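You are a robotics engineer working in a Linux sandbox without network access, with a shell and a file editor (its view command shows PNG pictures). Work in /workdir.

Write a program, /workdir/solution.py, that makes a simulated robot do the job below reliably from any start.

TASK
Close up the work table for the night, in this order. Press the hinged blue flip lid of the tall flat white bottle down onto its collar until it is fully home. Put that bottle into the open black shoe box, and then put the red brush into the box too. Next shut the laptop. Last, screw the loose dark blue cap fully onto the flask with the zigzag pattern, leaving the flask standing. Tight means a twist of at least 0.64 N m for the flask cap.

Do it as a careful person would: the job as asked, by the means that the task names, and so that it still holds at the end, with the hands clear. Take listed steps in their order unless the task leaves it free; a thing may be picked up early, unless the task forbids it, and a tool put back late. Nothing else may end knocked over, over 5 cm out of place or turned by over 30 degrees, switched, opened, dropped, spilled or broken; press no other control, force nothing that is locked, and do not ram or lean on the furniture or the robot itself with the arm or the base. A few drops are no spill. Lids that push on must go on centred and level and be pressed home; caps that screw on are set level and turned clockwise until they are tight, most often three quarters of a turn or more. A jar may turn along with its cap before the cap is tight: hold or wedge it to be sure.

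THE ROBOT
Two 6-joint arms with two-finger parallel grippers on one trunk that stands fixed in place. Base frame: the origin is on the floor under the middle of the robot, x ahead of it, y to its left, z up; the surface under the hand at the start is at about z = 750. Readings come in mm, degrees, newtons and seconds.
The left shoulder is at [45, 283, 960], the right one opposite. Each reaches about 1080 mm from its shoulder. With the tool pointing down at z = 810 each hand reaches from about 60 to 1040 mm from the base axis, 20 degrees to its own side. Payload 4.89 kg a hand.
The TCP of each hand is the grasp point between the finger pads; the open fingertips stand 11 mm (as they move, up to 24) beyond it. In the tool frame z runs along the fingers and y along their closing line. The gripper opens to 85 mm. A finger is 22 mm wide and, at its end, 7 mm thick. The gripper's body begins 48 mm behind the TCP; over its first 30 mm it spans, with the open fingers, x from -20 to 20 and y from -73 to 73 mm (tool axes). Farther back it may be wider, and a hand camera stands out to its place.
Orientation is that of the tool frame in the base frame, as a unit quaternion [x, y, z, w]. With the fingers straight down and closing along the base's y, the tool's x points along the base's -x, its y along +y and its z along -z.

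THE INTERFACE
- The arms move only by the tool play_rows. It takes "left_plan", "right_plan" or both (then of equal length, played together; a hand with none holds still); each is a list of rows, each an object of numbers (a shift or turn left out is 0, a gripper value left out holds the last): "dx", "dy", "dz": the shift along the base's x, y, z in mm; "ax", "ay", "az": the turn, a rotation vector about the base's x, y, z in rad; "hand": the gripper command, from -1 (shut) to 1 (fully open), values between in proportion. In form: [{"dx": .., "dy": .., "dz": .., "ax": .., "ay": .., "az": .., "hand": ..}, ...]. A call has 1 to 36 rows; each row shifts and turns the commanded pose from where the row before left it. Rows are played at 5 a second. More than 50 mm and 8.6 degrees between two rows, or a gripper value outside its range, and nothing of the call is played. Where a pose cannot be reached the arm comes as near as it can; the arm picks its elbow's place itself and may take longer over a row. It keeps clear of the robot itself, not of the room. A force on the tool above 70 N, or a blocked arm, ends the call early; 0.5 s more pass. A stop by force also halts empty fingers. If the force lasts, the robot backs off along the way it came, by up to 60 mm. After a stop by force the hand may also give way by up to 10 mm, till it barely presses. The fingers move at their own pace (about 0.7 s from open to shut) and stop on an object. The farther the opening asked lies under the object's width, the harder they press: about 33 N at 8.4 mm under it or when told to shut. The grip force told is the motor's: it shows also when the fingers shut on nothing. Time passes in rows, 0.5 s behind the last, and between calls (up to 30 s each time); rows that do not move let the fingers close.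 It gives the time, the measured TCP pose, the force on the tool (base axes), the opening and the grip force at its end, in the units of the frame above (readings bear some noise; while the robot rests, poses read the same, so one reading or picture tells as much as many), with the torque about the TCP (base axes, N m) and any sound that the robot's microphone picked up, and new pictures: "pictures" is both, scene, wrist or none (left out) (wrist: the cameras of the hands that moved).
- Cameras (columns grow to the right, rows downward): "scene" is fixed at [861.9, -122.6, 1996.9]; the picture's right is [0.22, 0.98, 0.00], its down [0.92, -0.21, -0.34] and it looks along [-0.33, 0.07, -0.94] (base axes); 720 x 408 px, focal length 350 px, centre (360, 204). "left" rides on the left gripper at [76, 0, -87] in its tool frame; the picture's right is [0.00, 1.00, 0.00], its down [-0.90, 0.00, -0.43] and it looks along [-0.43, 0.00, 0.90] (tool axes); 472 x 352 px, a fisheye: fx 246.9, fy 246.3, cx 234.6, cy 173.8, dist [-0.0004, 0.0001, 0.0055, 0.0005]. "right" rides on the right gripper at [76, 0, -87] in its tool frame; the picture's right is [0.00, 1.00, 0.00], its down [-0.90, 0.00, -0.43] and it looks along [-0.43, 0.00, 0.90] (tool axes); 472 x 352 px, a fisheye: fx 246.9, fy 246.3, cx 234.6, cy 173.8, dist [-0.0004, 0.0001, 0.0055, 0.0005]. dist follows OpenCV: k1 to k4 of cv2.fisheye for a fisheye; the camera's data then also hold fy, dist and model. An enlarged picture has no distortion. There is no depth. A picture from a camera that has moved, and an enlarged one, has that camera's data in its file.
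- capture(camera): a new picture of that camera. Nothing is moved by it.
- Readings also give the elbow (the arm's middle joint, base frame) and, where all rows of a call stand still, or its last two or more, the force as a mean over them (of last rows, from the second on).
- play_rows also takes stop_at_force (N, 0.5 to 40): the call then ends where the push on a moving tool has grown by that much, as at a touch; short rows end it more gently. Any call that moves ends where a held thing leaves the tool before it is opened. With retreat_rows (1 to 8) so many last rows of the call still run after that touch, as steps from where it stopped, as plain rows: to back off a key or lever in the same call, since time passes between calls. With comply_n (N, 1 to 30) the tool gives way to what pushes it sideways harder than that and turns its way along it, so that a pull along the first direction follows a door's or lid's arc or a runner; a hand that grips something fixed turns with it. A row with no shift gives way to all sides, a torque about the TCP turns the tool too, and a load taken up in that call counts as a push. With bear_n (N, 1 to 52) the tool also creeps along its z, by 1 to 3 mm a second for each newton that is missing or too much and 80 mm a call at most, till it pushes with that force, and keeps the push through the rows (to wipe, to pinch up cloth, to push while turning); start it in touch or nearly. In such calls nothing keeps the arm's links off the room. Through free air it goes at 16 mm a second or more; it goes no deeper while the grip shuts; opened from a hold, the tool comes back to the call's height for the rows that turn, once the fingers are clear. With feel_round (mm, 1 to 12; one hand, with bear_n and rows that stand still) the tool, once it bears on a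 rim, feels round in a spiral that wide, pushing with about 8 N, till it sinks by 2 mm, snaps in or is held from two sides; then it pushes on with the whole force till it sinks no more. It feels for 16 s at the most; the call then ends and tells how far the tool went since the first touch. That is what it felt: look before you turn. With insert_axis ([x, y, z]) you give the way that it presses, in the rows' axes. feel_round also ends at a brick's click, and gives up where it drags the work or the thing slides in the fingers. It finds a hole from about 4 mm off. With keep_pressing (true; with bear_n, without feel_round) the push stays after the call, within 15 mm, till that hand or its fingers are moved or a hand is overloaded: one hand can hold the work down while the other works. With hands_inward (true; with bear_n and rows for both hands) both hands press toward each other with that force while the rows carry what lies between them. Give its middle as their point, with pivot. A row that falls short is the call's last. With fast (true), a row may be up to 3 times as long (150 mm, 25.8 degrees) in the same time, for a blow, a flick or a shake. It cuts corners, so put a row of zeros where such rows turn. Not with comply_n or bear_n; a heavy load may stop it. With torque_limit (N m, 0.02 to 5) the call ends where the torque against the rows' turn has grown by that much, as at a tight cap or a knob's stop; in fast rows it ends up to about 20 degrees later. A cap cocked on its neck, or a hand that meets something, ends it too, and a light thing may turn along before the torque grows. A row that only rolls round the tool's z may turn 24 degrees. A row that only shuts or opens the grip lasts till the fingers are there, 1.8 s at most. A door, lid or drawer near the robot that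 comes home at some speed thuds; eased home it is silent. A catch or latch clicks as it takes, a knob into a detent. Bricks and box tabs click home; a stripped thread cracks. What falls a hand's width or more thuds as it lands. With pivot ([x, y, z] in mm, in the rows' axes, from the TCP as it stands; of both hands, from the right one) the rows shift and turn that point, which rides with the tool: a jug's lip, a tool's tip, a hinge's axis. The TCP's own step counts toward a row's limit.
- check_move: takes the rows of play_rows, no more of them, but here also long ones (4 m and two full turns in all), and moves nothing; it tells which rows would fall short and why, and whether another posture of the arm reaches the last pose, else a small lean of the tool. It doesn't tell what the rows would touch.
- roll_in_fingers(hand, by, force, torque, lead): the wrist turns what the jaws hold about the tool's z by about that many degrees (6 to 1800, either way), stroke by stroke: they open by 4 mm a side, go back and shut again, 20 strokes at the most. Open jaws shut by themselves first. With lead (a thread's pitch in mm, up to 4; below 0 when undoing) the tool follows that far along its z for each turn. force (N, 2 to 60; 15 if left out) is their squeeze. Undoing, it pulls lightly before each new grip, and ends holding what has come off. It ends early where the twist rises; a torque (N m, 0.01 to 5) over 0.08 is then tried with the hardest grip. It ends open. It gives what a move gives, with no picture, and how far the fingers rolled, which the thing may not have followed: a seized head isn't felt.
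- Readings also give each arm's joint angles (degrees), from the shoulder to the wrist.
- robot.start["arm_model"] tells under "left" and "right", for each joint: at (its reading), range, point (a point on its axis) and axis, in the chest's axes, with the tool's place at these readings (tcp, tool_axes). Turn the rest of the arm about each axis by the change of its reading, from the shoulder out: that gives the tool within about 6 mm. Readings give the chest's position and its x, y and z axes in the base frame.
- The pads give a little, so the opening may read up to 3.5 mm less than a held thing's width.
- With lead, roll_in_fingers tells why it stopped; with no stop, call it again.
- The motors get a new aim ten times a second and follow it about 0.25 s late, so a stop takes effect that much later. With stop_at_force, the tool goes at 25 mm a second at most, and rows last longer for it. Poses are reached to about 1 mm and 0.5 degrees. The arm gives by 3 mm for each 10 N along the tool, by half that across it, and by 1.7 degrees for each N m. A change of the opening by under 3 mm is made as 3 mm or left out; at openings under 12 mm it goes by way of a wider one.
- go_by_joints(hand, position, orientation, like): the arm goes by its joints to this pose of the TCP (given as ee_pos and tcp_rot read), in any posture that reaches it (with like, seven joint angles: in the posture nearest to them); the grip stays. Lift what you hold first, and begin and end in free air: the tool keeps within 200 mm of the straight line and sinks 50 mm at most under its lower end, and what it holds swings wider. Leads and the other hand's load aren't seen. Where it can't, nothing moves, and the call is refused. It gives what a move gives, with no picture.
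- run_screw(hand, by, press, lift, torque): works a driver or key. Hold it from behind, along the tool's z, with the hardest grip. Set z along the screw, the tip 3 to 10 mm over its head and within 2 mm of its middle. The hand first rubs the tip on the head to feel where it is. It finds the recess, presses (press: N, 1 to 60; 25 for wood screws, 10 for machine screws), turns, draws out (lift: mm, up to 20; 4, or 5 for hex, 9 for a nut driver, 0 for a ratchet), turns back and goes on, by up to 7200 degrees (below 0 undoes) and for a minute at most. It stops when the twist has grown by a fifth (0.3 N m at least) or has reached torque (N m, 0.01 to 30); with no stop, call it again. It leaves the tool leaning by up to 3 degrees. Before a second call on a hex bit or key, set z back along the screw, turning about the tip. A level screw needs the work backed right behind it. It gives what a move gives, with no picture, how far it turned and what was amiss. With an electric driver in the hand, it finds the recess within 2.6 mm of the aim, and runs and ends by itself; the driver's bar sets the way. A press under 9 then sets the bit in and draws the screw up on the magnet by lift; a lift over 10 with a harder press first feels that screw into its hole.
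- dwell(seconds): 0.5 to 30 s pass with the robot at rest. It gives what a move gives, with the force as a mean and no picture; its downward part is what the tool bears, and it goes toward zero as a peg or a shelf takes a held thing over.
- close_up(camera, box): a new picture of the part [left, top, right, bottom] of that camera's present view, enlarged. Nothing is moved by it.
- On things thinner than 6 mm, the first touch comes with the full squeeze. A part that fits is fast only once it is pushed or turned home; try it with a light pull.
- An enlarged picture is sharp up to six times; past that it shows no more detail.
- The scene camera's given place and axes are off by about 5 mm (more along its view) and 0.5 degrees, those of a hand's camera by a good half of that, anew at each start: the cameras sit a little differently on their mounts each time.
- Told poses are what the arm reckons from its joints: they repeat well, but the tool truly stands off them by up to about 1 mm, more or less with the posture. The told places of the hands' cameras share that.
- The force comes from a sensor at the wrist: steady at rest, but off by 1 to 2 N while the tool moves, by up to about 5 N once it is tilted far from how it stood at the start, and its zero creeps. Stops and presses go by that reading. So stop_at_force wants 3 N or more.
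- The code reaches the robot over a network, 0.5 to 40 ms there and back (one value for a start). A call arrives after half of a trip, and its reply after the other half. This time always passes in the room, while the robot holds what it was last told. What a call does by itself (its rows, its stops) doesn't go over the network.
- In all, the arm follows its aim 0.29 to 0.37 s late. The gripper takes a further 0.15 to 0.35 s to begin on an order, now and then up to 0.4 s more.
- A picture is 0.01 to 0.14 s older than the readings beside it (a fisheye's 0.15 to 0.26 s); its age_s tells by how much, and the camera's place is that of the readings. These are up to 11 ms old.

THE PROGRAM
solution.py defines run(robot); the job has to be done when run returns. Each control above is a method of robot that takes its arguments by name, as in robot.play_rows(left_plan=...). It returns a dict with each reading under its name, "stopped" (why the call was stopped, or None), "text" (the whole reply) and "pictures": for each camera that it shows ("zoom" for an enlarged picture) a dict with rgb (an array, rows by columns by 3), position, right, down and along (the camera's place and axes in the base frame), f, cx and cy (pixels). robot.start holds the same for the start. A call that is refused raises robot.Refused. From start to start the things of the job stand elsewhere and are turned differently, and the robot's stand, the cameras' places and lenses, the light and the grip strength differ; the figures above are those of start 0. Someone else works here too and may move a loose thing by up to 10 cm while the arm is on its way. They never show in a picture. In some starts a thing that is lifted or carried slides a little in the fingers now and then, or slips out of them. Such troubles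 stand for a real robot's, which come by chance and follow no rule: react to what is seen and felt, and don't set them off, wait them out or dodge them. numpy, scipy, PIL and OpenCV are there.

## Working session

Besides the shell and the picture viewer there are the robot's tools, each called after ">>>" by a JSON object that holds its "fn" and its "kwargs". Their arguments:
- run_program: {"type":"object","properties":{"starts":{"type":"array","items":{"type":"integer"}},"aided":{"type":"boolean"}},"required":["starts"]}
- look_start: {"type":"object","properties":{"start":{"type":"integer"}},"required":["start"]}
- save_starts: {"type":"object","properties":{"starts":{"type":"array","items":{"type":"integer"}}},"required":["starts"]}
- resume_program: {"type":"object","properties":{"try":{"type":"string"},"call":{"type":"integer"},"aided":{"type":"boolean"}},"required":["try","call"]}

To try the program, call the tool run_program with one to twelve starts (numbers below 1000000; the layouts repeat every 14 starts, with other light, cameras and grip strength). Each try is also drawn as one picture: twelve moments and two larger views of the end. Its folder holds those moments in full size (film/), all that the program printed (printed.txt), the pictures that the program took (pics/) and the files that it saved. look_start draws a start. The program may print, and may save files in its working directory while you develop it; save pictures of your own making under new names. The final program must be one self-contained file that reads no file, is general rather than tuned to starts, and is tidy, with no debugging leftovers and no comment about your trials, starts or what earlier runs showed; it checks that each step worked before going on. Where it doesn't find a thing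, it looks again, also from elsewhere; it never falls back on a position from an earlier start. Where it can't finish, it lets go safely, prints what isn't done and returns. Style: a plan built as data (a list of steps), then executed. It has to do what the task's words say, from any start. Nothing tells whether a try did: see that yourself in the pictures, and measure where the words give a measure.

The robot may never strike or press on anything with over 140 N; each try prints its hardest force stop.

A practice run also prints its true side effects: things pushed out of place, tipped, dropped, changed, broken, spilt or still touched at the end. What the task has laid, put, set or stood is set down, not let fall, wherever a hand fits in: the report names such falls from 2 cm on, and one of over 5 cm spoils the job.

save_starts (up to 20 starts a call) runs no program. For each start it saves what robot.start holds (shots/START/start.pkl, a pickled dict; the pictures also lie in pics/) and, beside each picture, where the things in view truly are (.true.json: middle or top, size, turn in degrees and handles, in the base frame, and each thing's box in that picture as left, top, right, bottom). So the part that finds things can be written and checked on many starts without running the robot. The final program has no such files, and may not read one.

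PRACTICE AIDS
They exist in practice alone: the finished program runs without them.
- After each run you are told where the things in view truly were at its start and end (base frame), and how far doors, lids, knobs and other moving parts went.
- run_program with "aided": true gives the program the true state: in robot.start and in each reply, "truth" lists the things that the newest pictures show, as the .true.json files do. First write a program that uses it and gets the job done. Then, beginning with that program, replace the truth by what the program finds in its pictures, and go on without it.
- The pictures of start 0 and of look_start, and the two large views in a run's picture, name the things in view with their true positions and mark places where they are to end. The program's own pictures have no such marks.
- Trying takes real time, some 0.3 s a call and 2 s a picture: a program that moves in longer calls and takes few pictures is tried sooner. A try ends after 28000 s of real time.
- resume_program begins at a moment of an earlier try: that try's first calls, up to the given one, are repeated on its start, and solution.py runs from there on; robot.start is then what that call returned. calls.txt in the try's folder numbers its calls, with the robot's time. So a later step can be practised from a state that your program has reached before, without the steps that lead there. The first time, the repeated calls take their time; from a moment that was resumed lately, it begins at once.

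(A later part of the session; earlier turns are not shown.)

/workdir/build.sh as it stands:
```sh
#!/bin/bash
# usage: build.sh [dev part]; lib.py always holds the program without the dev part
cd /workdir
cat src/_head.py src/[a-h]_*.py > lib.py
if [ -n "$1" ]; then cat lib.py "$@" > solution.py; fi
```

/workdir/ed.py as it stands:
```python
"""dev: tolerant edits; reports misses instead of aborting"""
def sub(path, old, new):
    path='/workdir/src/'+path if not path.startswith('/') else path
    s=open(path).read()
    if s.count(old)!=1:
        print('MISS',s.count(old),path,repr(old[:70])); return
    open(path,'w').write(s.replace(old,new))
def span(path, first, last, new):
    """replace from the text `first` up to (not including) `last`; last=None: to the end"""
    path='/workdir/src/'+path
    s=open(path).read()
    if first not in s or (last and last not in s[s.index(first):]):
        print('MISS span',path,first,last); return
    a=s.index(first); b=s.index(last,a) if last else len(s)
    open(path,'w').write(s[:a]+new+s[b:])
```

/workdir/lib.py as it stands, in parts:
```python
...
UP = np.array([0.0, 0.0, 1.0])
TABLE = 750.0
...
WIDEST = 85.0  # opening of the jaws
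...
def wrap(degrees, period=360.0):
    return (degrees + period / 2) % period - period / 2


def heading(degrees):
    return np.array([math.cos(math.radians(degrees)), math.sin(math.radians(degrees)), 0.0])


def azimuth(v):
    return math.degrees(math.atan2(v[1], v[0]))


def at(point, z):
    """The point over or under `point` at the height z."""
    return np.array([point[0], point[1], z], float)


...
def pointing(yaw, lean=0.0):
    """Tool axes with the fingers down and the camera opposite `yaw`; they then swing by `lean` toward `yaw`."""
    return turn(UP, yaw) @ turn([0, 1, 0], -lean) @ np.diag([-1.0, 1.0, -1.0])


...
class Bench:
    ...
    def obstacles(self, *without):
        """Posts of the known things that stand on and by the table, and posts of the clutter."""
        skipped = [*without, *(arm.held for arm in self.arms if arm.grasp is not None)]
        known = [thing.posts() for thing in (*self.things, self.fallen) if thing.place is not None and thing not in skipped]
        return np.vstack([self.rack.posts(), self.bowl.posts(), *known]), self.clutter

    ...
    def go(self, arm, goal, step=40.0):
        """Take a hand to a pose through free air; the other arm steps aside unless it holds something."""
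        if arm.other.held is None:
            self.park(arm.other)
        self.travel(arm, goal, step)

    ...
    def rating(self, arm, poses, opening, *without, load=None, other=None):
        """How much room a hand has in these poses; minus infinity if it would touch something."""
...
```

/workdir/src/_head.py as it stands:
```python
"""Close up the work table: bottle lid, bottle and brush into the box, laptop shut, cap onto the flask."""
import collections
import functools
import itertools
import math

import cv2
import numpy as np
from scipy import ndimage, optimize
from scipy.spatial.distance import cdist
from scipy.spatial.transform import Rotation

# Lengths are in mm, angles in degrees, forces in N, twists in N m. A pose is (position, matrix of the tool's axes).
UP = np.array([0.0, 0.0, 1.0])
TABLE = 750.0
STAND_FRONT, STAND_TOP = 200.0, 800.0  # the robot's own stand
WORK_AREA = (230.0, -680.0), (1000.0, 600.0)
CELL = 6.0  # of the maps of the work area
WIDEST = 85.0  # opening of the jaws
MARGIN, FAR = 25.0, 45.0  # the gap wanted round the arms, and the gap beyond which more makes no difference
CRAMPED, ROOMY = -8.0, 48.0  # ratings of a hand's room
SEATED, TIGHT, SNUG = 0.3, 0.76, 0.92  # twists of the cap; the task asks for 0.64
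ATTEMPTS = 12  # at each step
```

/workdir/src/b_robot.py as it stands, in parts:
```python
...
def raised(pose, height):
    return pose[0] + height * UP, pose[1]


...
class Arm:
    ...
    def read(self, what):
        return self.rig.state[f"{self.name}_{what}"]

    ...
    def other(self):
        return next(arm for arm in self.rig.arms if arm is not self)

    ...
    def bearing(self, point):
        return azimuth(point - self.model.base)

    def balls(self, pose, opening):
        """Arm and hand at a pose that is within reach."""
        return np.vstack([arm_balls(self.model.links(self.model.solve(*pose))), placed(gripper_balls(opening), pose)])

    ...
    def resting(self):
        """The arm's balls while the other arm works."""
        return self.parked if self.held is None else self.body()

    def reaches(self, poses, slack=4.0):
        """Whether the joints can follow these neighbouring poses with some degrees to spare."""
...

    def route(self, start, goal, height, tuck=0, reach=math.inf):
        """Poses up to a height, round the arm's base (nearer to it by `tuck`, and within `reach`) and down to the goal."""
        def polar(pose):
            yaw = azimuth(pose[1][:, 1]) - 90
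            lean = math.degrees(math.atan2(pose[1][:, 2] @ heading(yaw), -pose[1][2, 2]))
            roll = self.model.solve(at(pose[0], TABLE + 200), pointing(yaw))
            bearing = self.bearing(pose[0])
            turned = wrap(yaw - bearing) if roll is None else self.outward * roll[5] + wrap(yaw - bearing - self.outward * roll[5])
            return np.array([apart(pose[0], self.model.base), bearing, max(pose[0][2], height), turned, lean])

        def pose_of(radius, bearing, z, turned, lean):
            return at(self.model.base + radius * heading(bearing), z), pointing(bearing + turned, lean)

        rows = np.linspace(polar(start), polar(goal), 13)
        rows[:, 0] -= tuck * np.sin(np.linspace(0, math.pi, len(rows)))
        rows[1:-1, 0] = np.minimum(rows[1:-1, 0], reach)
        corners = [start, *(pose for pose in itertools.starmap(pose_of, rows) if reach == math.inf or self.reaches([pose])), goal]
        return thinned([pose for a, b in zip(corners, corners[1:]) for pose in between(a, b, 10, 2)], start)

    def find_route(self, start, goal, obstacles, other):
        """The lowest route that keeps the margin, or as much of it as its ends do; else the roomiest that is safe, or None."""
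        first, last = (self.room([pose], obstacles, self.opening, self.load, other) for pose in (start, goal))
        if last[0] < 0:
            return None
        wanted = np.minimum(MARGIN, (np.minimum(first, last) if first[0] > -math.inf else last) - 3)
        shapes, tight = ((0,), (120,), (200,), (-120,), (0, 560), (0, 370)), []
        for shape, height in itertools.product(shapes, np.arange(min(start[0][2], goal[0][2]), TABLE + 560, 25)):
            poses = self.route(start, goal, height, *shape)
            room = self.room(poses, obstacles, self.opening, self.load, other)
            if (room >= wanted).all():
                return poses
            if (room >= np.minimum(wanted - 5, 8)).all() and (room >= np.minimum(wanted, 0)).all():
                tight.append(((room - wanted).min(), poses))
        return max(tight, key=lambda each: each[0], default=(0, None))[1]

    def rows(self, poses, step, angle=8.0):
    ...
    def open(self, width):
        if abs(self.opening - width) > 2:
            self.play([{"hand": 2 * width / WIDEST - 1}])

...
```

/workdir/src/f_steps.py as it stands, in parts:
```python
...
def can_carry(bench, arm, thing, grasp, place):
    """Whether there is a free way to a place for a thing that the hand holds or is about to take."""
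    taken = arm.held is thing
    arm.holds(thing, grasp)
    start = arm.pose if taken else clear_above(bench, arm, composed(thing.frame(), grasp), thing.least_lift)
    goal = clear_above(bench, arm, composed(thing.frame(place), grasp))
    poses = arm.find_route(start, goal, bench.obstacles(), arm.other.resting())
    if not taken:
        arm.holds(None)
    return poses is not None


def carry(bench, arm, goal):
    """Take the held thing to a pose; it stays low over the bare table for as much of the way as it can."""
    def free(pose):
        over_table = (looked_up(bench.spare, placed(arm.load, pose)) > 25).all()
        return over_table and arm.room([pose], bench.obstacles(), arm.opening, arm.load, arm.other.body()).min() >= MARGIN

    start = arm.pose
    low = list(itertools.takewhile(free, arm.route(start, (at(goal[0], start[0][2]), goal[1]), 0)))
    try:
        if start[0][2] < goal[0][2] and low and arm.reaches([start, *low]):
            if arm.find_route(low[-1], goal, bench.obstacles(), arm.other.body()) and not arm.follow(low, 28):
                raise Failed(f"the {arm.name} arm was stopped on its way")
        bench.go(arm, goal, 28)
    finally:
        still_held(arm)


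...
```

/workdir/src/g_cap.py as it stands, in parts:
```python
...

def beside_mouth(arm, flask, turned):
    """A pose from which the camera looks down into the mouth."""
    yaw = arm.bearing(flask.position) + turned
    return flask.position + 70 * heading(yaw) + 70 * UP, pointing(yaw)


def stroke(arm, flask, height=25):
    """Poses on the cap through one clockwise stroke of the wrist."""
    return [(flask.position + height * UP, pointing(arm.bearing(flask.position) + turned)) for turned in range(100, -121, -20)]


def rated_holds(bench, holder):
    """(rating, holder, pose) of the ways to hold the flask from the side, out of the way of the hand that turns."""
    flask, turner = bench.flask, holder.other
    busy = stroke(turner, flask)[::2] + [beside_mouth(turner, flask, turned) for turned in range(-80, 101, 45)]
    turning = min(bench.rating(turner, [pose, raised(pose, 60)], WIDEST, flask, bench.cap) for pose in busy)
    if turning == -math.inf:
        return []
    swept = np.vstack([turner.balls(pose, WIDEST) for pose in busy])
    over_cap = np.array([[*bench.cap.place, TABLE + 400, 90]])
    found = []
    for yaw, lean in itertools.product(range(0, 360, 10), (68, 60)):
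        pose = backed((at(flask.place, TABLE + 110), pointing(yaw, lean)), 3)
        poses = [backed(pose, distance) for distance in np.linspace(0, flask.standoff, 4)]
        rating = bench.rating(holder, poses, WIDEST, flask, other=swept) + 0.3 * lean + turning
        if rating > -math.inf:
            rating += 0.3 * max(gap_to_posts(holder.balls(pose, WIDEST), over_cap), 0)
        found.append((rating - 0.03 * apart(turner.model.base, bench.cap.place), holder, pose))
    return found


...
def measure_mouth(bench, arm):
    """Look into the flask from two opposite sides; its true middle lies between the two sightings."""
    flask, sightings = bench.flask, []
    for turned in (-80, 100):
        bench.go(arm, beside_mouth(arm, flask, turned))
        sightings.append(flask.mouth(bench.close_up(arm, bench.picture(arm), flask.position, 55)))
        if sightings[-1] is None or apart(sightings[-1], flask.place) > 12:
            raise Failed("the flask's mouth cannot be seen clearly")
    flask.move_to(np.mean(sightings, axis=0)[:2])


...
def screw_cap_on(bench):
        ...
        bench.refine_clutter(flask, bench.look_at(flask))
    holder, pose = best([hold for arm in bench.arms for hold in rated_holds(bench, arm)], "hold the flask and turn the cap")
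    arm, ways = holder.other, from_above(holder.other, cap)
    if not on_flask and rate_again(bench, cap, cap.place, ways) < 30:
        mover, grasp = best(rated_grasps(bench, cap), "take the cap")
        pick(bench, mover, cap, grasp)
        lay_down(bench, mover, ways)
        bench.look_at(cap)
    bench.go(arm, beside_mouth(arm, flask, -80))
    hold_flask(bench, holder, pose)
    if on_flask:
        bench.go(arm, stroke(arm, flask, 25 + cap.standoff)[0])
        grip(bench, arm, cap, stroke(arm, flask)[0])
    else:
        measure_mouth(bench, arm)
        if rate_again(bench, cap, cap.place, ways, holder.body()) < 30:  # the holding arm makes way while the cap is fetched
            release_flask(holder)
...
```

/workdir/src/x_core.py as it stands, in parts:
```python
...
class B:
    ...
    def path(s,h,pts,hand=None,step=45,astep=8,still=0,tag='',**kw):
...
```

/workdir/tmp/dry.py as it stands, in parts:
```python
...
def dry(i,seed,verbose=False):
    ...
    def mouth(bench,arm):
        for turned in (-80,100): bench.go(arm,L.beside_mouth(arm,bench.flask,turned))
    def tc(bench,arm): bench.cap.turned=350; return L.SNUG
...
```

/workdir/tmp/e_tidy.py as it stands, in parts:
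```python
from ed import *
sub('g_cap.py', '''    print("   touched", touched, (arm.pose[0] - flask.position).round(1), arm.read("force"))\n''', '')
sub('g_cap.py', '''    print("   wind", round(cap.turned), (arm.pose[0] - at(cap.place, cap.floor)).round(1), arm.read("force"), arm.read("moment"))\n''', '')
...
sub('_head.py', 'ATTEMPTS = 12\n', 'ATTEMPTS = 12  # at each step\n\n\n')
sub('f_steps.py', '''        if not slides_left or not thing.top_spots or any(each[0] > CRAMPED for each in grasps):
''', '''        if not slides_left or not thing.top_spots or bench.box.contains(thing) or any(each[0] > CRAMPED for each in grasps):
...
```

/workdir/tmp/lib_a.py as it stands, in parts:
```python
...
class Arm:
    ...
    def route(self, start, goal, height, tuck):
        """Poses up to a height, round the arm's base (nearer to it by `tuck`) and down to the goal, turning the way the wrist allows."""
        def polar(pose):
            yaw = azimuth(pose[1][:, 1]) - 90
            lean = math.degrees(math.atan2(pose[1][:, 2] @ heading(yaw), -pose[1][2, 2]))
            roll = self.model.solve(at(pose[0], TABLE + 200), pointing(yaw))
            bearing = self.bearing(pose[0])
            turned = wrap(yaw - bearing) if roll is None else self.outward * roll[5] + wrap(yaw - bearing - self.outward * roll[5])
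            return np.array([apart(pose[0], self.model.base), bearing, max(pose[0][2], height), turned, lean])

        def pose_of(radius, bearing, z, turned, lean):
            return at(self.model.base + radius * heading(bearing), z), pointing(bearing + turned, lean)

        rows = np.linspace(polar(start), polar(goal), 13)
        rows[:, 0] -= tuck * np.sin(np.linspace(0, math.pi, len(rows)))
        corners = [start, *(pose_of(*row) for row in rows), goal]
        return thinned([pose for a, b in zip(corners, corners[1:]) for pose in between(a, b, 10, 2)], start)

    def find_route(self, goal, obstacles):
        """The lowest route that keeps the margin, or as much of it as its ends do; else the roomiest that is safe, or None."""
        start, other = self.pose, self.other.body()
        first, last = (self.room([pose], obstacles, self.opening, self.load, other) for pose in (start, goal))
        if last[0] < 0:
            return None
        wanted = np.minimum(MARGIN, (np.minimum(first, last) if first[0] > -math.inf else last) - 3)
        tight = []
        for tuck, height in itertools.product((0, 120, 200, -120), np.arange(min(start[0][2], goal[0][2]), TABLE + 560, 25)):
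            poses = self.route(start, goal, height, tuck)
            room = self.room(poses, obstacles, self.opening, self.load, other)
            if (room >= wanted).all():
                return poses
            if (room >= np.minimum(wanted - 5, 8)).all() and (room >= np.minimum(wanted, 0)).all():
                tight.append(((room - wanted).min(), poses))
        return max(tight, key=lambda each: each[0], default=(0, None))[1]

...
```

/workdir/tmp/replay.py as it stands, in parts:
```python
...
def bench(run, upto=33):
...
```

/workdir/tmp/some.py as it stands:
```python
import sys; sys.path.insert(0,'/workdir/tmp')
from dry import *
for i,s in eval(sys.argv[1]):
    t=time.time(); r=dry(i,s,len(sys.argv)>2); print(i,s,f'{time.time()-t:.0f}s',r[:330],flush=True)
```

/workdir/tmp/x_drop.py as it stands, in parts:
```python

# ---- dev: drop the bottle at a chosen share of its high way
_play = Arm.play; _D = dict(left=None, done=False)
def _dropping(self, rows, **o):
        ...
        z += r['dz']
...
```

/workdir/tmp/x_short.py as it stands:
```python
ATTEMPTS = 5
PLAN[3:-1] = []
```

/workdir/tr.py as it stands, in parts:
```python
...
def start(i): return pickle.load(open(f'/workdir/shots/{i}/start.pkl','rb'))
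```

```bash
cd /workdir; cat > tmp/e.py <<'EOF'
from ed import *
sub('b_robot.py', '''    def route(self, start, goal, height, tuck=0, reach=math.inf):
        """Poses up to a height, round the arm's base (nearer to it by `tuck`, and within `reach`) and down to the goal."""
''', '''    def route(self, start, goal, height, tuck=0):
        """Poses up to a height, round the arm's base (nearer to it by `tuck`) and down to the goal, turning the way the wrist allows."""
''')
sub('b_robot.py', '''        rows[1:-1, 0] = np.minimum(rows[1:-1, 0], reach)
        corners = [start, *(pose for pose in itertools.starmap(pose_of, rows) if reach == math.inf or self.reaches([pose])), goal]
''', '''        corners = [start, *(pose_of(*row) for row in rows), goal]
''')
sub('b_robot.py', '''        shapes, tight = ((0,), (120,), (200,), (-120,), (0, 560), (0, 370)), []
        for shape, height in itertools.product(shapes, np.arange(min(start[0][2], goal[0][2]), TABLE + 560, 25)):
            poses = self.route(start, goal, height, *shape)
''', '''        tight = []
        for tuck, height in itertools.product((0, 120, 200, -120), np.arange(min(start[0][2], goal[0][2]), TABLE + 560, 25)):
            poses = self.route(start, goal, height, tuck)
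''')
sub('b_robot.py', '''    def find_route(self, start, goal, obstacles, other):
        """The lowest''', '''    def find_route(self, start, goal, obstacles, other):
        """A direct route, or else one by way of a pose high in front of the arm; None if there is neither."""
        poses = self.direct_route(start, goal, obstacles, other)
        if poses:
            return poses
        inward = -20 * self.outward
        halfway = at(self.model.base + 430 * heading(inward), TABLE + 450), pointing(inward)
        there = self.direct_route(start, halfway, obstacles, other)
        onward = there and self.direct_route(halfway, goal, obstacles, other)
        return onward and there + onward

    def direct_route(self, start, goal, obstacles, other):
        """The lowest''')
sub('f_steps.py', "poses = arm.find_route(start, goal, bench.obstacles(), arm.other.resting())", "poses = arm.direct_route(start, goal, bench.obstacles(), arm.other.resting())")
sub('f_steps.py', "if arm.find_route(low[-1], goal,", "if arm.direct_route(low[-1], goal,")
EOF
python3 -c "import sys; sys.path.insert(0,'.'); exec(open('tmp/e.py').read())"; ./build.sh; (python3 tmp/some.py '[(4,1012),(6,1013),(1,1001)]' > tmp/a.txt & python3 tmp/some.py '[(8,1004),(13,1002)]' > tmp/b.txt; wait); cat tmp/a.txt tmp/b.txt
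```

```text
4 1012 28s ok [[520, 396, 46], [513, -217, 49], [414, -178]] ['lay brush']
6 1013 15s ok [[420, 415, 54], [374, -152, 51], [443, -257]] ['take the brush -5', 'lay brush']
1 1001 28s ok [[565, 398, 75], [406, -181, 257], [503, -129]] ['lay brush']
8 1004 29s ok [[438, 184, 151], [382, -220, 247], [482, -175]] ['take the brush -7', 'lay brush']
13 1002 17s ok [[476, 345, 103], [535, 113, 255], [459, -469]] ['lay brush', 'make way']
```

```bash
cd /workdir; cat > tmp/e.py <<'EOF'
from ed import *
span('g_cap.py', 'def beside_mouth(', 'def stroke(', '''def beside_mouth(bench, arm):
    """Poses half a turn round the flask from which the camera looks down into the mouth; there is room at the first and the last."""
    flask, choices = bench.flask, []
    for first in (-80, -105, -130, -55):
        yaws = arm.bearing(flask.position) + first + np.linspace(0, 180, 5)
        poses = [(flask.position + 70 * heading(yaw) + 70 * UP, pointing(yaw)) for yaw in yaws]
        room = min(bench.rating(arm, [pose, raised(pose, 60)], WIDEST, flask, bench.cap, other=arm.other.parked) for pose in poses[::4])
        choices.append((room - 0.4 * abs(first + 80), poses))
    return max(choices, key=lambda choice: choice[0])[1]


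''')
sub('g_cap.py', '''    busy = stroke(turner, flask)[::2] + [beside_mouth(turner, flask, turned) for turned in range(-80, 101, 45)]
    turning = min(bench.rating(turner, [pose, raised(pose, 60)], WIDEST, flask, bench.cap) for pose in busy)
''', '''    turns, looks = stroke(turner, flask)[::2], beside_mouth(bench, turner)
    turning = min(bench.rating(turner, [pose, raised(pose, 60)], WIDEST, flask, bench.cap) for pose in turns + looks[::4])
''')
sub('g_cap.py', "[turner.balls(pose, WIDEST) for pose in busy]", "[turner.balls(pose, WIDEST) for pose in turns + looks if turner.reaches([pose])]")
sub('g_cap.py', '''    for turned in (-80, 100):
        bench.go(arm, beside_mouth(arm, flask, turned))
''', '''    for pose in beside_mouth(bench, arm)[::4]:
        bench.go(arm, pose)
''')
sub('g_cap.py', "bench.go(arm, beside_mouth(arm, flask, -80))", "bench.go(arm, beside_mouth(bench, arm)[0])")
sub('/workdir/tmp/dry.py', "for turned in (-80,100): bench.go(arm,L.beside_mouth(arm,bench.flask,turned))", """P=L.beside_mouth(bench,arm); first=round(L.wrap(L.azimuth(-P[0][1][:,0])-arm.bearing(bench.flask.position)))
        if first!=-80: notes.append(f'mouth {first}')
        for p in P[::4]: bench.go(arm,p)""")
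EOF
python3 -c "import sys; sys.path.insert(0,'.'); exec(open('tmp/e.py').read())"; ./build.sh; (python3 tmp/some.py '[(9,1003),*[(i,0) for i in range(7)]]' > tmp/a.txt & python3 tmp/some.py '[(9,1012),*[(i,0) for i in range(7,14)]]' > tmp/b.txt; wait); cat tmp/a.txt tmp/b.txt | cut -c1-220
```

```text
9 1003 10s ok [[503, 273, 75], [472, 1, 241], [461, -489]] ['slide brush', 'mouth -130', 'make way']
0 0 12s ok  ['take the brush -7', 'lay brush', 'make way']
1 0 11s ok  ['lay brush']
2 0 25s ok  ['lay brush']
3 0 16s ok  ['lay brush']
4 0 15s ok  ['lay brush']
5 0 12s ok  ['lay brush']
6 0 15s ok  ['take the brush -5', 'lay brush']
9 1012 25s ok [[492, 383, 74], [392, -139, 150], [475, -489]] ['lay brush', 'mouth -130', 'make way']
7 0 9s ok  ['slide brush']
8 0 21s ok  ['take the brush -6', 'lay brush']
9 0 10s ok  ['lay brush']
10 0 13s ok  ['lay brush']
11 0 7s ok  ['lay cap', 'make way']
12 0 11s ok  ['lay brush']
13 0 14s ok  ['lay brush']
```

```bash
cd /workdir; cp lib.py tmp/v055.py; ./build.sh src/dev.py tmp/x_drop.py tmp/x_short.py
```

```text
(no output)
```

>>> {"fn": "run_program", "kwargs": {"starts": [0,2,3,4,7,8,15,19], "aided": true}}

```text
start 0: the program ran to its end; ended at 441 s after 253 calls; force stops 0; side effects: none; picture: runs/055_start0/film.png
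truly, at the start (base frame, mm): cream cleaner flip lid middle [360.0, 52.0, 974.0], turned to 110.0 degrees (shut 0.0, open 150.0); cream cleaner middle [385.0, 35.0, 853.0], turned 56.0 degrees; shoe box middle [456.0, 375.0, 808.0], turned -173.0 degrees; red sole brush middle [726.0, 9.0, 770.0], turned 79.0 degrees; laptop lid middle [777.0, 268.0, 866.0], turned to 111.0 degrees (shut 0.0, open 111.0); zigzag-patterned flask middle [522.0, -465.0, 850.0], turned 49.0 degrees; foam cleaner pump middle [696.0, 77.0, 908.0], slid to -0.0 (shut 0.0, open 13.0); flask cap middle [500.0, -350.0, 761.0], turned 90.0 degrees; pump collar middle [700.0, 79.0, 823.0], turned -60.0 degrees; stiff nylon shoe brush middle [725.0, -408.0, 768.0], turned 99.0 degrees; narrow detail brush middle [732.0, -327.0, 755.0], turned 107.0 degrees
truly, at the end (base frame, mm): cream cleaner flip lid middle [355.0, 364.0, 964.0], turned to -0.0 degrees (shut 0.0, open 150.0); cream cleaner middle [354.0, 364.0, 857.0], turned 95.0 degrees; shoe box middle [456.0, 375.0, 808.0], turned -173.0 degrees; red sole brush middle [726.0, 9.0, 770.0], turned 79.0 degrees; laptop lid middle [777.0, 268.0, 866.0], turned to 111.0 degrees (shut 0.0, open 111.0); zigzag-patterned flask middle [522.0, -465.0, 850.0], turned 49.0 degrees
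truly, parts that move: cream cleaner flip lid turns from 0 (shut) to 150 (open) degrees: 110 at the start, -0 to 110 on the way, -0 at the end; laptop lid turns from 0 (shut) to 111 (open) degrees: 111 at the start, 111 to 111 on the way, 111 at the end; foam cleaner pump slides from 0 (shut) to 13 (open) mm: -0 at the start, -0 to -0 on the way, -0 at the end; laptop tab key slides from 0 (shut) to 2 (open) mm: -0 at the start, -0 to -0 on the way, -0 at the end; laptop caps key slides from 0 (shut) to 2 (open) mm: -0 at the start, -0 to -0 on the way, -0 at the end; laptop shift key slides from 0 (shut) to 2 (open) mm: -0 at the start, -0 to -0 on the way, -0 at the end; laptop ctrl key slides from 0 (shut) to 2 (open) mm: -0 at the start, -0 to -0 on the way, -0 at the end; laptop space key slides from 0 (shut) to 2 (open) mm: -0 at the start, -0 to -0 on the way, -0 at the end
1. find the things on the table
2. press the bottle's flip lid home
  the flip lid was pressed down to +0.4 mm from home
3. put the bottle into the box
  DROP from [396. 248. 973.] -> [407.0, 104.0, 773.0] lid [436.0, 0.0, 773.0] tilt 90 yaw 16.0 box [456.0, 375.0, 808.0] -173.0
  the bottle slipped out of the fingers
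4. take the hands clear
Done.

start 2: the program ran to its end; ended at 439 s after 253 calls; force stops 0; side effects: none; picture: runs/055_start2/film.png
truly, at the start (base frame, mm): cream cleaner flip lid middle [496.0, -111.0, 974.0], turned to 110.0 degrees (shut 0.0, open 150.0); cream cleaner middle [488.0, -140.0, 853.0], turned -15.0 degrees; shoe box middle [509.0, 306.0, 808.0], turned -146.0 degrees; red sole brush middle [676.0, 9.0, 770.0], turned 78.0 degrees; laptop lid middle [728.0, 268.0, 866.0], turned to 111.0 degrees (shut 0.0, open 111.0); zigzag-patterned flask middle [412.0, -243.0, 850.0], turned -95.0 degrees; foam cleaner pump middle [646.0, 77.0, 908.0], slid to -0.0 (shut 0.0, open 13.0); pump collar middle [650.0, 79.0, 823.0], turned -60.0 degrees; foam cleaner bottle middle [650.0, 79.0, 812.0], turned -60.0 degrees; laptop grave key middle [784.0, 115.0, 765.0], slid to -0.0 (shut 0.0, open 2.0); laptop one key middle [789.0, 134.0, 765.0], slid to -0.0 (shut 0.0, open 2.0); long-handled scouring brush middle [832.0, 38.0, 767.0], turned 83.0 degrees; laptop two key middle [794.0, 152.0, 765.0], slid to -0.0 (shut 0.0, open 2.0)
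truly, at the end (base frame, mm): cream cleaner flip lid middle [425.0, 251.0, 964.0], turned to -0.0 degrees (shut 0.0, open 150.0); cream cleaner middle [424.0, 251.0, 857.0], turned 123.0 degrees; shoe box middle [509.0, 306.0, 808.0], turned -146.0 degrees; red sole brush middle [676.0, 9.0, 770.0], turned 78.0 degrees; laptop lid middle [728.0, 268.0, 866.0], turned to 111.0 degrees (shut 0.0, open 111.0); zigzag-patterned flask middle [412.0, -243.0, 850.0], turned -95.0 degrees
truly, parts that move: cream cleaner flip lid turns from 0 (shut) to 150 (open) degrees: 110 at the start, -0 to 110 on the way, -0 at the end; laptop lid turns from 0 (shut) to 111 (open) degrees: 111 at the start, 111 to 111 on the way, 111 at the end; foam cleaner pump slides from 0 (shut) to 13 (open) mm: -0 at the start, -0 to -0 on the way, -0 at the end; laptop grave key slides from 0 (shut) to 2 (open) mm: -0 at the start, -0 to -0 on the way, -0 at the end; laptop one key slides from 0 (shut) to 2 (open) mm: -0 at the start, -0 to -0 on the way, -0 at the end; laptop two key slides from 0 (shut) to 2 (open) mm: -0 at the start, -0 to -0 on the way, -0 at the end; laptop three key slides from 0 (shut) to 2 (open) mm: -0 at the start, -0 to -0 on the way, -0 at the end; laptop tab key slides from 0 (shut) to 2 (open) mm: -0 at the start, -0 to -0 on the way, -0 at the end
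1. find the things on the table
2. press the bottle's flip lid home
  the flip lid was pressed down to +0.3 mm from home
3. put the bottle into the box
  DROP from [484.  87. 972.] -> [404.0, -10.0, 773.0] lid [337.0, -94.0, 773.0] tilt 90 yaw -39.0 box [509.0, 306.0, 808.0] -146.0
  the bottle slipped out of the fingers
4. take the hands clear
Done.

start 3: the program ran to its end; ended at 853 s after 447 calls; force stops 0; side effects: none; picture: runs/055_start3/film.png
truly, at the start (base frame, mm): cream cleaner flip lid middle [499.0, -155.0, 974.0], turned to 110.0 degrees (shut 0.0, open 150.0); cream cleaner middle [471.0, -168.0, 853.0], turned -66.0 degrees; shoe box middle [433.0, 177.0, 808.0], turned -104.0 degrees; red sole brush middle [676.0, 9.0, 770.0], turned 79.0 degrees; laptop lid middle [727.0, 268.0, 866.0], turned to 111.0 degrees (shut 0.0, open 111.0); zigzag-patterned flask middle [345.0, -115.0, 850.0], turned -172.0 degrees; foam cleaner pump middle [646.0, 77.0, 908.0], slid to -0.0 (shut 0.0, open 13.0); pump collar middle [650.0, 79.0, 823.0], turned -60.0 degrees; foam cleaner bottle middle [650.0, 79.0, 812.0], turned -60.0 degrees; stiff nylon shoe brush middle [675.0, -408.0, 768.0], turned 99.0 degrees; narrow detail brush middle [682.0, -327.0, 755.0], turned 107.0 degrees; steel bowl middle [687.0, -143.0, 798.0], turned 90.0 degrees; tongue of the black left trainer middle [698.0, -581.0, 838.0], turned to -0.0 degrees (shut 0.0, open 50.0); horsehair shoe brush middle [671.0, -476.0, 772.0], turned 99.0 degrees; flask cap middle [450.0, -350.0, 761.0], turned 90.0 degrees
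truly, at the end (base frame, mm): cream cleaner flip lid middle [519.0, 284.0, 777.0], turned to 0.0 degrees (shut 0.0, open 150.0); cream cleaner middle [492.0, 180.0, 777.0], turned -14.0 degrees; shoe box middle [440.0, 173.0, 808.0], turned -103.0 degrees; red sole brush middle [676.0, 9.0, 770.0], turned 79.0 degrees; laptop lid middle [727.0, 268.0, 866.0], turned to 111.0 degrees (shut 0.0, open 111.0); zigzag-patterned flask middle [345.0, -115.0, 850.0], turned -172.0 degrees
truly, parts that move: cream cleaner flip lid turns from 0 (shut) to 150 (open) degrees: 110 at the start, -0 to 110 on the way, 0 at the end; laptop lid turns from 0 (shut) to 111 (open) degrees: 111 at the start, 111 to 111 on the way, 111 at the end; foam cleaner pump slides from 0 (shut) to 13 (open) mm: -0 at the start, -0 to -0 on the way, -0 at the end; tongue of the black left trainer turns from 0 (shut) to 50 (open) degrees: -0 at the start, -0 to -0 on the way, -0 at the end; laptop esc key slides from 0 (shut) to 2 (open) mm: -0 at the start, -0 to -0 on the way, -0 at the end; laptop f one key slides from 0 (shut) to 2 (open) mm: -0 at the start, -0 to -0 on the way, -0 at the end; laptop f two key slides from 0 (shut) to 2 (open) mm: -0 at the start, -0 to -0 on the way, -0 at the end; laptop grave key slides from 0 (shut) to 2 (open) mm: -0 at the start, -0 to -0 on the way, -0 at the end
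1. find the things on the table
2. press the bottle's flip lid home
  the flip lid was pressed down to +0.0 mm from home
3. put the bottle into the box
  DROP from [432.  25. 973.] -> [496.0, 191.0, 777.0] lid [519.0, 296.0, 777.0] tilt 90 yaw -13.0 box [441.0, 174.0, 808.0] -103.0
  the bottle slipped out of the fingers
  there is no room to take the fallen bottle
  there is no room to take the fallen bottle
  there is no room to take the fallen bottle
  there is no room to take the fallen bottle
Not done: put the bottle into the box

start 4: the program ran to its end; ended at 506 s after 290 calls; force stops 0; side effects: none; picture: runs/055_start4/film.png
truly, at the start (base frame, mm): cream cleaner flip lid middle [431.0, 110.0, 974.0], turned to 110.0 degrees (shut 0.0, open 150.0); cream cleaner middle [431.0, 79.0, 853.0], turned -1.0 degrees; shoe box middle [429.0, 289.0, 808.0], turned 103.0 degrees; red sole brush middle [676.0, 59.0, 770.0], turned 79.0 degrees; laptop lid middle [727.0, 318.0, 866.0], turned to 111.0 degrees (shut 0.0, open 111.0); zigzag-patterned flask middle [436.0, -89.0, 850.0], turned -26.0 degrees; foam cleaner pump middle [646.0, 127.0, 908.0], slid to -0.0 (shut 0.0, open 13.0); pump collar middle [650.0, 129.0, 823.0], turned -60.0 degrees; foam cleaner bottle middle [650.0, 129.0, 812.0], turned -60.0 degrees
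truly, at the end (base frame, mm): cream cleaner flip lid middle [453.0, 211.0, 964.0], turned to -0.0 degrees (shut 0.0, open 150.0); cream cleaner middle [453.0, 211.0, 857.0], turned 14.0 degrees; shoe box middle [427.0, 308.0, 808.0], turned 105.0 degrees; red sole brush middle [676.0, 59.0, 770.0], turned 79.0 degrees; laptop lid middle [727.0, 318.0, 866.0], turned to 111.0 degrees (shut 0.0, open 111.0); zigzag-patterned flask middle [426.0, -98.0, 850.0], turned -19.0 degrees
truly, parts that move: cream cleaner flip lid turns from 0 (shut) to 150 (open) degrees: 110 at the start, -0 to 110 on the way, -0 at the end; laptop lid turns from 0 (shut) to 111 (open) degrees: 111 at the start, 111 to 111 on the way, 111 at the end; foam cleaner pump slides from 0 (shut) to 13 (open) mm: -0 at the start, -0 to -0 on the way, -0 at the end; tongue of the black right trainer turns from 0 (shut) to 50 (open) degrees: -0 at the start, -0 to -0 on the way, -0 at the end; tongue of the black left trainer turns from 0 (shut) to 50 (open) degrees: -0 at the start, -0 to -0 on the way, -0 at the end; laptop esc key slides from 0 (shut) to 2 (open) mm: -0 at the start, -0 to -0 on the way, -0 at the end; laptop f one key slides from 0 (shut) to 2 (open) mm: -0 at the start, -0 to -0 on the way, -0 at the end; laptop grave key slides from 0 (shut) to 2 (open) mm: -0 at the start, -0 to -0 on the way, -0 at the end
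1. find the things on the table
2. press the bottle's flip lid home
  the flip lid was pressed down to +0.2 mm from home
3. put the bottle into the box
  DROP from [441. 115. 981.] -> [490.0, -40.0, 773.0] lid [559.0, -122.0, 773.0] tilt 90 yaw 40.0 box [429.0, 289.0, 808.0] 103.0
  the bottle slipped out of the fingers
4. take the hands clear
Done.

start 7: the program ran to its end; ended at 729 s after 508 calls; force stops 0; side effects: cream cleaner on the floor; picture: runs/055_start7/film.png
truly, at the start (base frame, mm): cream cleaner flip lid middle [309.0, 92.0, 974.0], turned to 110.0 degrees (shut 0.0, open 150.0); cream cleaner middle [339.0, 94.0, 853.0], turned 93.0 degrees; shoe box middle [398.0, 338.0, 808.0], turned -44.0 degrees; red sole brush middle [676.0, 9.0, 770.0], turned 78.0 degrees; laptop lid middle [728.0, 268.0, 866.0], turned to 111.0 degrees (shut 0.0, open 111.0); zigzag-patterned flask middle [470.0, -91.0, 850.0], turned -54.0 degrees; foam cleaner pump middle [646.0, 77.0, 908.0], slid to -0.0 (shut 0.0, open 13.0); steel bowl middle [687.0, -144.0, 798.0], turned 90.0 degrees; pump collar middle [650.0, 79.0, 823.0], turned -60.0 degrees
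truly, at the end (base frame, mm): cream cleaner middle [104.0, 277.0, 52.0], turned 173.0 degrees; shoe box middle [398.0, 338.0, 808.0], turned -44.0 degrees; red sole brush middle [676.0, 9.0, 770.0], turned 78.0 degrees; laptop lid middle [728.0, 268.0, 866.0], turned to 111.0 degrees (shut 0.0, open 111.0); zigzag-patterned flask middle [470.0, -91.0, 850.0], turned -54.0 degrees
truly, parts that move: cream cleaner flip lid turns from 0 (shut) to 150 (open) degrees: 110 at the start, -0 to 110 on the way, 0 at the end; laptop lid turns from 0 (shut) to 111 (open) degrees: 111 at the start, 111 to 111 on the way, 111 at the end; foam cleaner pump slides from 0 (shut) to 13 (open) mm: -0 at the start, -0 to -0 on the way, -0 at the end; tongue of the black right trainer turns from 0 (shut) to 50 (open) degrees: -0 at the start, -0 to -0 on the way, -0 at the end; tongue of the black left trainer turns from 0 (shut) to 50 (open) degrees: -0 at the start, -0 to -0 on the way, -0 at the end; laptop esc key slides from 0 (shut) to 2 (open) mm: -0 at the start, -0 to -0 on the way, -0 at the end; laptop f one key slides from 0 (shut) to 2 (open) mm: -0 at the start, -0 to -0 on the way, -0 at the end; laptop f two key slides from 0 (shut) to 2 (open) mm: -0 at the start, -0 to -0 on the way, -0 at the end
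1. find the things on the table
2. press the bottle's flip lid home
  the flip lid was pressed down to +0.1 mm from home
3. put the bottle into the box
  DROP from [370. 214. 972.] -> [102.0, 272.0, 53.0] lid [113.0, 375.0, 23.0] tilt 106 yaw 172.0 box [398.0, 338.0, 808.0] -44.0
  the bottle slipped out of the fingers
  the bottle cannot be found
  the bottle cannot be found
  the bottle cannot be found
  the bottle cannot be found
Not done: put the bottle into the box

start 8: the program ran to its end; ended at 797 s after 515 calls; force stops 0; side effects: none; picture: runs/055_start8/film.png
truly, at the start (base frame, mm): cream cleaner flip lid middle [545.0, -30.0, 974.0], turned to 110.0 degrees (shut 0.0, open 150.0); cream cleaner middle [570.0, -13.0, 853.0], turned 123.0 degrees; shoe box middle [538.0, 328.0, 808.0], turned 130.0 degrees; red sole brush middle [726.0, 9.0, 770.0], turned 78.0 degrees; laptop lid middle [778.0, 268.0, 866.0], turned to 111.0 degrees (shut 0.0, open 111.0); zigzag-patterned flask middle [434.0, -146.0, 850.0], turned -143.0 degrees; foam cleaner pump middle [696.0, 77.0, 908.0], slid to -0.0 (shut 0.0, open 13.0); pump collar middle [700.0, 79.0, 823.0], turned -60.0 degrees
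truly, at the end (base frame, mm): cream cleaner flip lid middle [673.0, 240.0, 888.0], turned to -0.0 degrees (shut 0.0, open 150.0); cream cleaner middle [587.0, 216.0, 828.0], turned 107.0 degrees; shoe box middle [529.0, 303.0, 808.0], turned 121.0 degrees; red sole brush middle [726.0, 9.0, 770.0], turned 78.0 degrees; laptop lid middle [778.0, 268.0, 866.0], turned to 111.0 degrees (shut 0.0, open 111.0); zigzag-patterned flask middle [434.0, -146.0, 850.0], turned -143.0 degrees
truly, parts that move: cream cleaner flip lid turns from 0 (shut) to 150 (open) degrees: 110 at the start, -0 to 110 on the way, -0 at the end; laptop lid turns from 0 (shut) to 111 (open) degrees: 111 at the start, 111 to 111 on the way, 111 at the end; foam cleaner pump slides from 0 (shut) to 13 (open) mm: -0 at the start, -0 to -0 on the way, -0 at the end; tongue of the black right trainer turns from 0 (shut) to 50 (open) degrees: -0 at the start, -0 to -0 on the way, -0 at the end; tongue of the black left trainer turns from 0 (shut) to 50 (open) degrees: -0 at the start, -0 to -0 on the way, -0 at the end; laptop two key slides from 0 (shut) to 2 (open) mm: -0 at the start, -0 to -0 on the way, -0 at the end; laptop three key slides from 0 (shut) to 2 (open) mm: -0 at the start, -0 to -0 on the way, -0 at the end; laptop tab key slides from 0 (shut) to 2 (open) mm: -0 at the start, -0 to -0 on the way, -0 at the end
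1. find the things on the table
2. press the bottle's flip lid home
  the flip lid was pressed down to -0.2 mm from home
3. put the bottle into the box
  DROP from [568. 201. 974.] -> [587.0, 216.0, 828.0] lid [673.0, 240.0, 888.0] tilt 56 yaw 107.0 box [529.0, 303.0, 808.0] 121.0
  the bottle slipped out of the fingers
  the bottle cannot be found
  the bottle cannot be found
  the bottle cannot be found
  the bottle cannot be found
Not done: put the bottle into the box

start 15: the program ran to its end; ended at 385 s after 228 calls; force stops 0; side effects: none; picture: runs/055_start15/film.png
truly, at the start (base frame, mm): cream cleaner flip lid middle [514.0, 150.0, 974.0], turned to 110.0 degrees (shut 0.0, open 150.0); cream cleaner middle [543.0, 141.0, 853.0], turned 74.0 degrees; shoe box middle [435.0, 434.0, 808.0], turned -165.0 degrees; red sole brush middle [676.0, 9.0, 770.0], turned 78.0 degrees; laptop lid middle [728.0, 268.0, 866.0], turned to 111.0 degrees (shut 0.0, open 111.0); zigzag-patterned flask middle [453.0, -151.0, 850.0], turned 52.0 degrees; foam cleaner pump middle [646.0, 77.0, 908.0], slid to -0.0 (shut 0.0, open 13.0); pump collar middle [650.0, 79.0, 823.0], turned -60.0 degrees
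truly, at the end (base frame, mm): cream cleaner flip lid middle [535.0, 461.0, 964.0], turned to -0.0 degrees (shut 0.0, open 150.0); cream cleaner middle [535.0, 461.0, 857.0], turned -75.0 degrees; shoe box middle [435.0, 434.0, 808.0], turned -165.0 degrees; red sole brush middle [676.0, 9.0, 770.0], turned 78.0 degrees; laptop lid middle [728.0, 268.0, 866.0], turned to 111.0 degrees (shut 0.0, open 111.0); zigzag-patterned flask middle [453.0, -151.0, 850.0], turned 52.0 degrees
truly, parts that move: cream cleaner flip lid turns from 0 (shut) to 150 (open) degrees: 110 at the start, -0 to 110 on the way, -0 at the end; laptop lid turns from 0 (shut) to 111 (open) degrees: 111 at the start, 111 to 111 on the way, 111 at the end; foam cleaner pump slides from 0 (shut) to 13 (open) mm: -0 at the start, -0 to -0 on the way, -0 at the end; tongue of the black right trainer turns from 0 (shut) to 50 (open) degrees: -0 at the start, -0 to -0 on the way, -0 at the end; tongue of the black left trainer turns from 0 (shut) to 50 (open) degrees: -0 at the start, -0 to -0 on the way, -0 at the end; laptop grave key slides from 0 (shut) to 2 (open) mm: -0 at the start, -0 to -0 on the way, -0 at the end; laptop one key slides from 0 (shut) to 2 (open) mm: -0 at the start, -0 to -0 on the way, -0 at the end; laptop two key slides from 0 (shut) to 2 (open) mm: -0 at the start, -0 to -0 on the way, -0 at the end
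1. find the things on the table
2. press the bottle's flip lid home
  the flip lid was pressed down to -0.4 mm from home
3. put the bottle into the box
  DROP from [565. 290. 977.] -> [563.0, 290.0, 853.0] lid [563.0, 290.0, 960.0] tilt 0 yaw 88.0 box [435.0, 434.0, 808.0] -165.0
  the bottle slipped out of the fingers
4. take the hands clear
Done.

start 19: the program ran to its end; ended at 364 s after 218 calls; force stops 0; side effects: none; picture: runs/055_start19/film.png
truly, at the start (base frame, mm): cream cleaner flip lid middle [389.0, -5.0, 974.0], turned to 110.0 degrees (shut 0.0, open 150.0); cream cleaner middle [415.0, 11.0, 853.0], turned 121.0 degrees; shoe box middle [397.0, 332.0, 808.0], turned -172.0 degrees; red sole brush middle [676.0, 9.0, 770.0], turned 78.0 degrees; laptop lid middle [728.0, 268.0, 866.0], turned to 111.0 degrees (shut 0.0, open 111.0); zigzag-patterned flask middle [376.0, -235.0, 850.0], turned -119.0 degrees; foam cleaner pump middle [646.0, 77.0, 908.0], slid to -0.0 (shut 0.0, open 13.0); pump collar middle [650.0, 79.0, 823.0], turned -60.0 degrees
truly, at the end (base frame, mm): cream cleaner flip lid middle [297.0, 318.0, 964.0], turned to -0.0 degrees (shut 0.0, open 150.0); cream cleaner middle [297.0, 318.0, 857.0], turned 98.0 degrees; shoe box middle [397.0, 332.0, 808.0], turned -172.0 degrees; red sole brush middle [676.0, 9.0, 770.0], turned 78.0 degrees; laptop lid middle [728.0, 268.0, 866.0], turned to 111.0 degrees (shut 0.0, open 111.0); zigzag-patterned flask middle [376.0, -235.0, 850.0], turned -119.0 degrees
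truly, parts that move: cream cleaner flip lid turns from 0 (shut) to 150 (open) degrees: 110 at the start, -0 to 110 on the way, -0 at the end; laptop lid turns from 0 (shut) to 111 (open) degrees: 111 at the start, 111 to 111 on the way, 111 at the end; foam cleaner pump slides from 0 (shut) to 13 (open) mm: -0 at the start, -0 to -0 on the way, -0 at the end; laptop esc key slides from 0 (shut) to 2 (open) mm: -0 at the start, -0 to -0 on the way, -0 at the end; laptop f one key slides from 0 (shut) to 2 (open) mm: -0 at the start, -0 to -0 on the way, -0 at the end; laptop f two key slides from 0 (shut) to 2 (open) mm: -0 at the start, -0 to -0 on the way, -0 at the end; laptop grave key slides from 0 (shut) to 2 (open) mm: -0 at the start, -0 to -0 on the way, -0 at the end; laptop one key slides from 0 (shut) to 2 (open) mm: -0 at the start, -0 to -0 on the way, -0 at the end
1. find the things on the table
2. press the bottle's flip lid home
  the flip lid was pressed down to +0.5 mm from home
3. put the bottle into the box
  DROP from [398. 127. 855.] -> [405.0, 131.0, 854.0] lid [412.0, 134.0, 961.0] tilt 4 yaw 113.0 box [397.0, 332.0, 808.0] -172.0
  the bottle slipped out of the fingers
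4. take the hands clear
Done.
```

```bash
cd /workdir; cat tmp/slips.py; python3 tmp/slips.py 2>&1 | tail -40 | cut -c1-170
```

```text
"""dev: list carries, with slides and losses"""
import re,glob,sys,numpy as np
pat=re.compile(r'\[hold (\d+) t=([\d.]+)\] (\w+) tcp \[([^\]]*)\] w ([\d.]+) g ([\d.]+) .*in hand \[([^\]]*)\] tilt (\S+)')
for d in sorted(x for p in sys.argv[1:] for x in glob.glob(f'runs/{p}*')):
    try: lines=open(d+'/dev.txt').read().split('\n')
    except OSError: continue
    carries=[];last=None
    for l in lines:
        m=pat.search(l)
        if not m or m[3]=='flask': continue
        r=(int(m[1]),float(m[2]),m[3],np.array(m[4].split(),float),float(m[5]),float(m[6]),np.array(m[7].split(),float))
        if last is None or r[0]-last[0]>5 or r[2]!=last[2]: carries.append([])
        carries[-1].append(r); last=r
    out=[]
    for c in carries:
        s=f'{c[0][2]} {c[-1][1]-c[0][1]:.0f}s'
        for a,b in zip(c,c[1:]):
            mv=np.linalg.norm(b[6]-a[6])
            if b[5]<10 and b[4]<a[4]-5: s+=f' LOST@{b[1]-c[0][1]:.1f}s,z{b[3][2]:.0f}'; break
            if mv>3.2 and b[5]>10: s+=f' slid{mv:.0f}@{a[1]-c[0][1]:.0f}-{b[1]-c[0][1]:.0f}'
        out.append(s)
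    print(d[5:],'|',' | '.join(out))
```

```bash
cd /workdir && ./build.sh && python3 tmp/unused.py; cp lib.py solution.py; wc solution.py; diff lib.py tmp/v055.py && echo same; ls runs | tail -20
```

```text
in guesses unused {'yaw'}
in pieces unused {'place', 'eye'}
in guesses unused {'yaw'}
in pieces unused {'eye'}
in guesses unused {'yaw'}
in shown_by unused {'view'}
in pieces unused {'eye'}
in pieces unused {'eye'}
in vantages unused {'bearing'}
in pieces unused {'eye'}
in pieces unused {'eye'}
146 1971
undefined set()
 1970 11486 93448 solution.py
same
052_start115
052_start116
052_start117
052_start118
052_start119
052_start120
052_start121
052_start122
052_start123
053_start112
054_start112
054_start123
055_start0
055_start15
055_start19
055_start2
055_start3
055_start4
055_start7
055_start8
```

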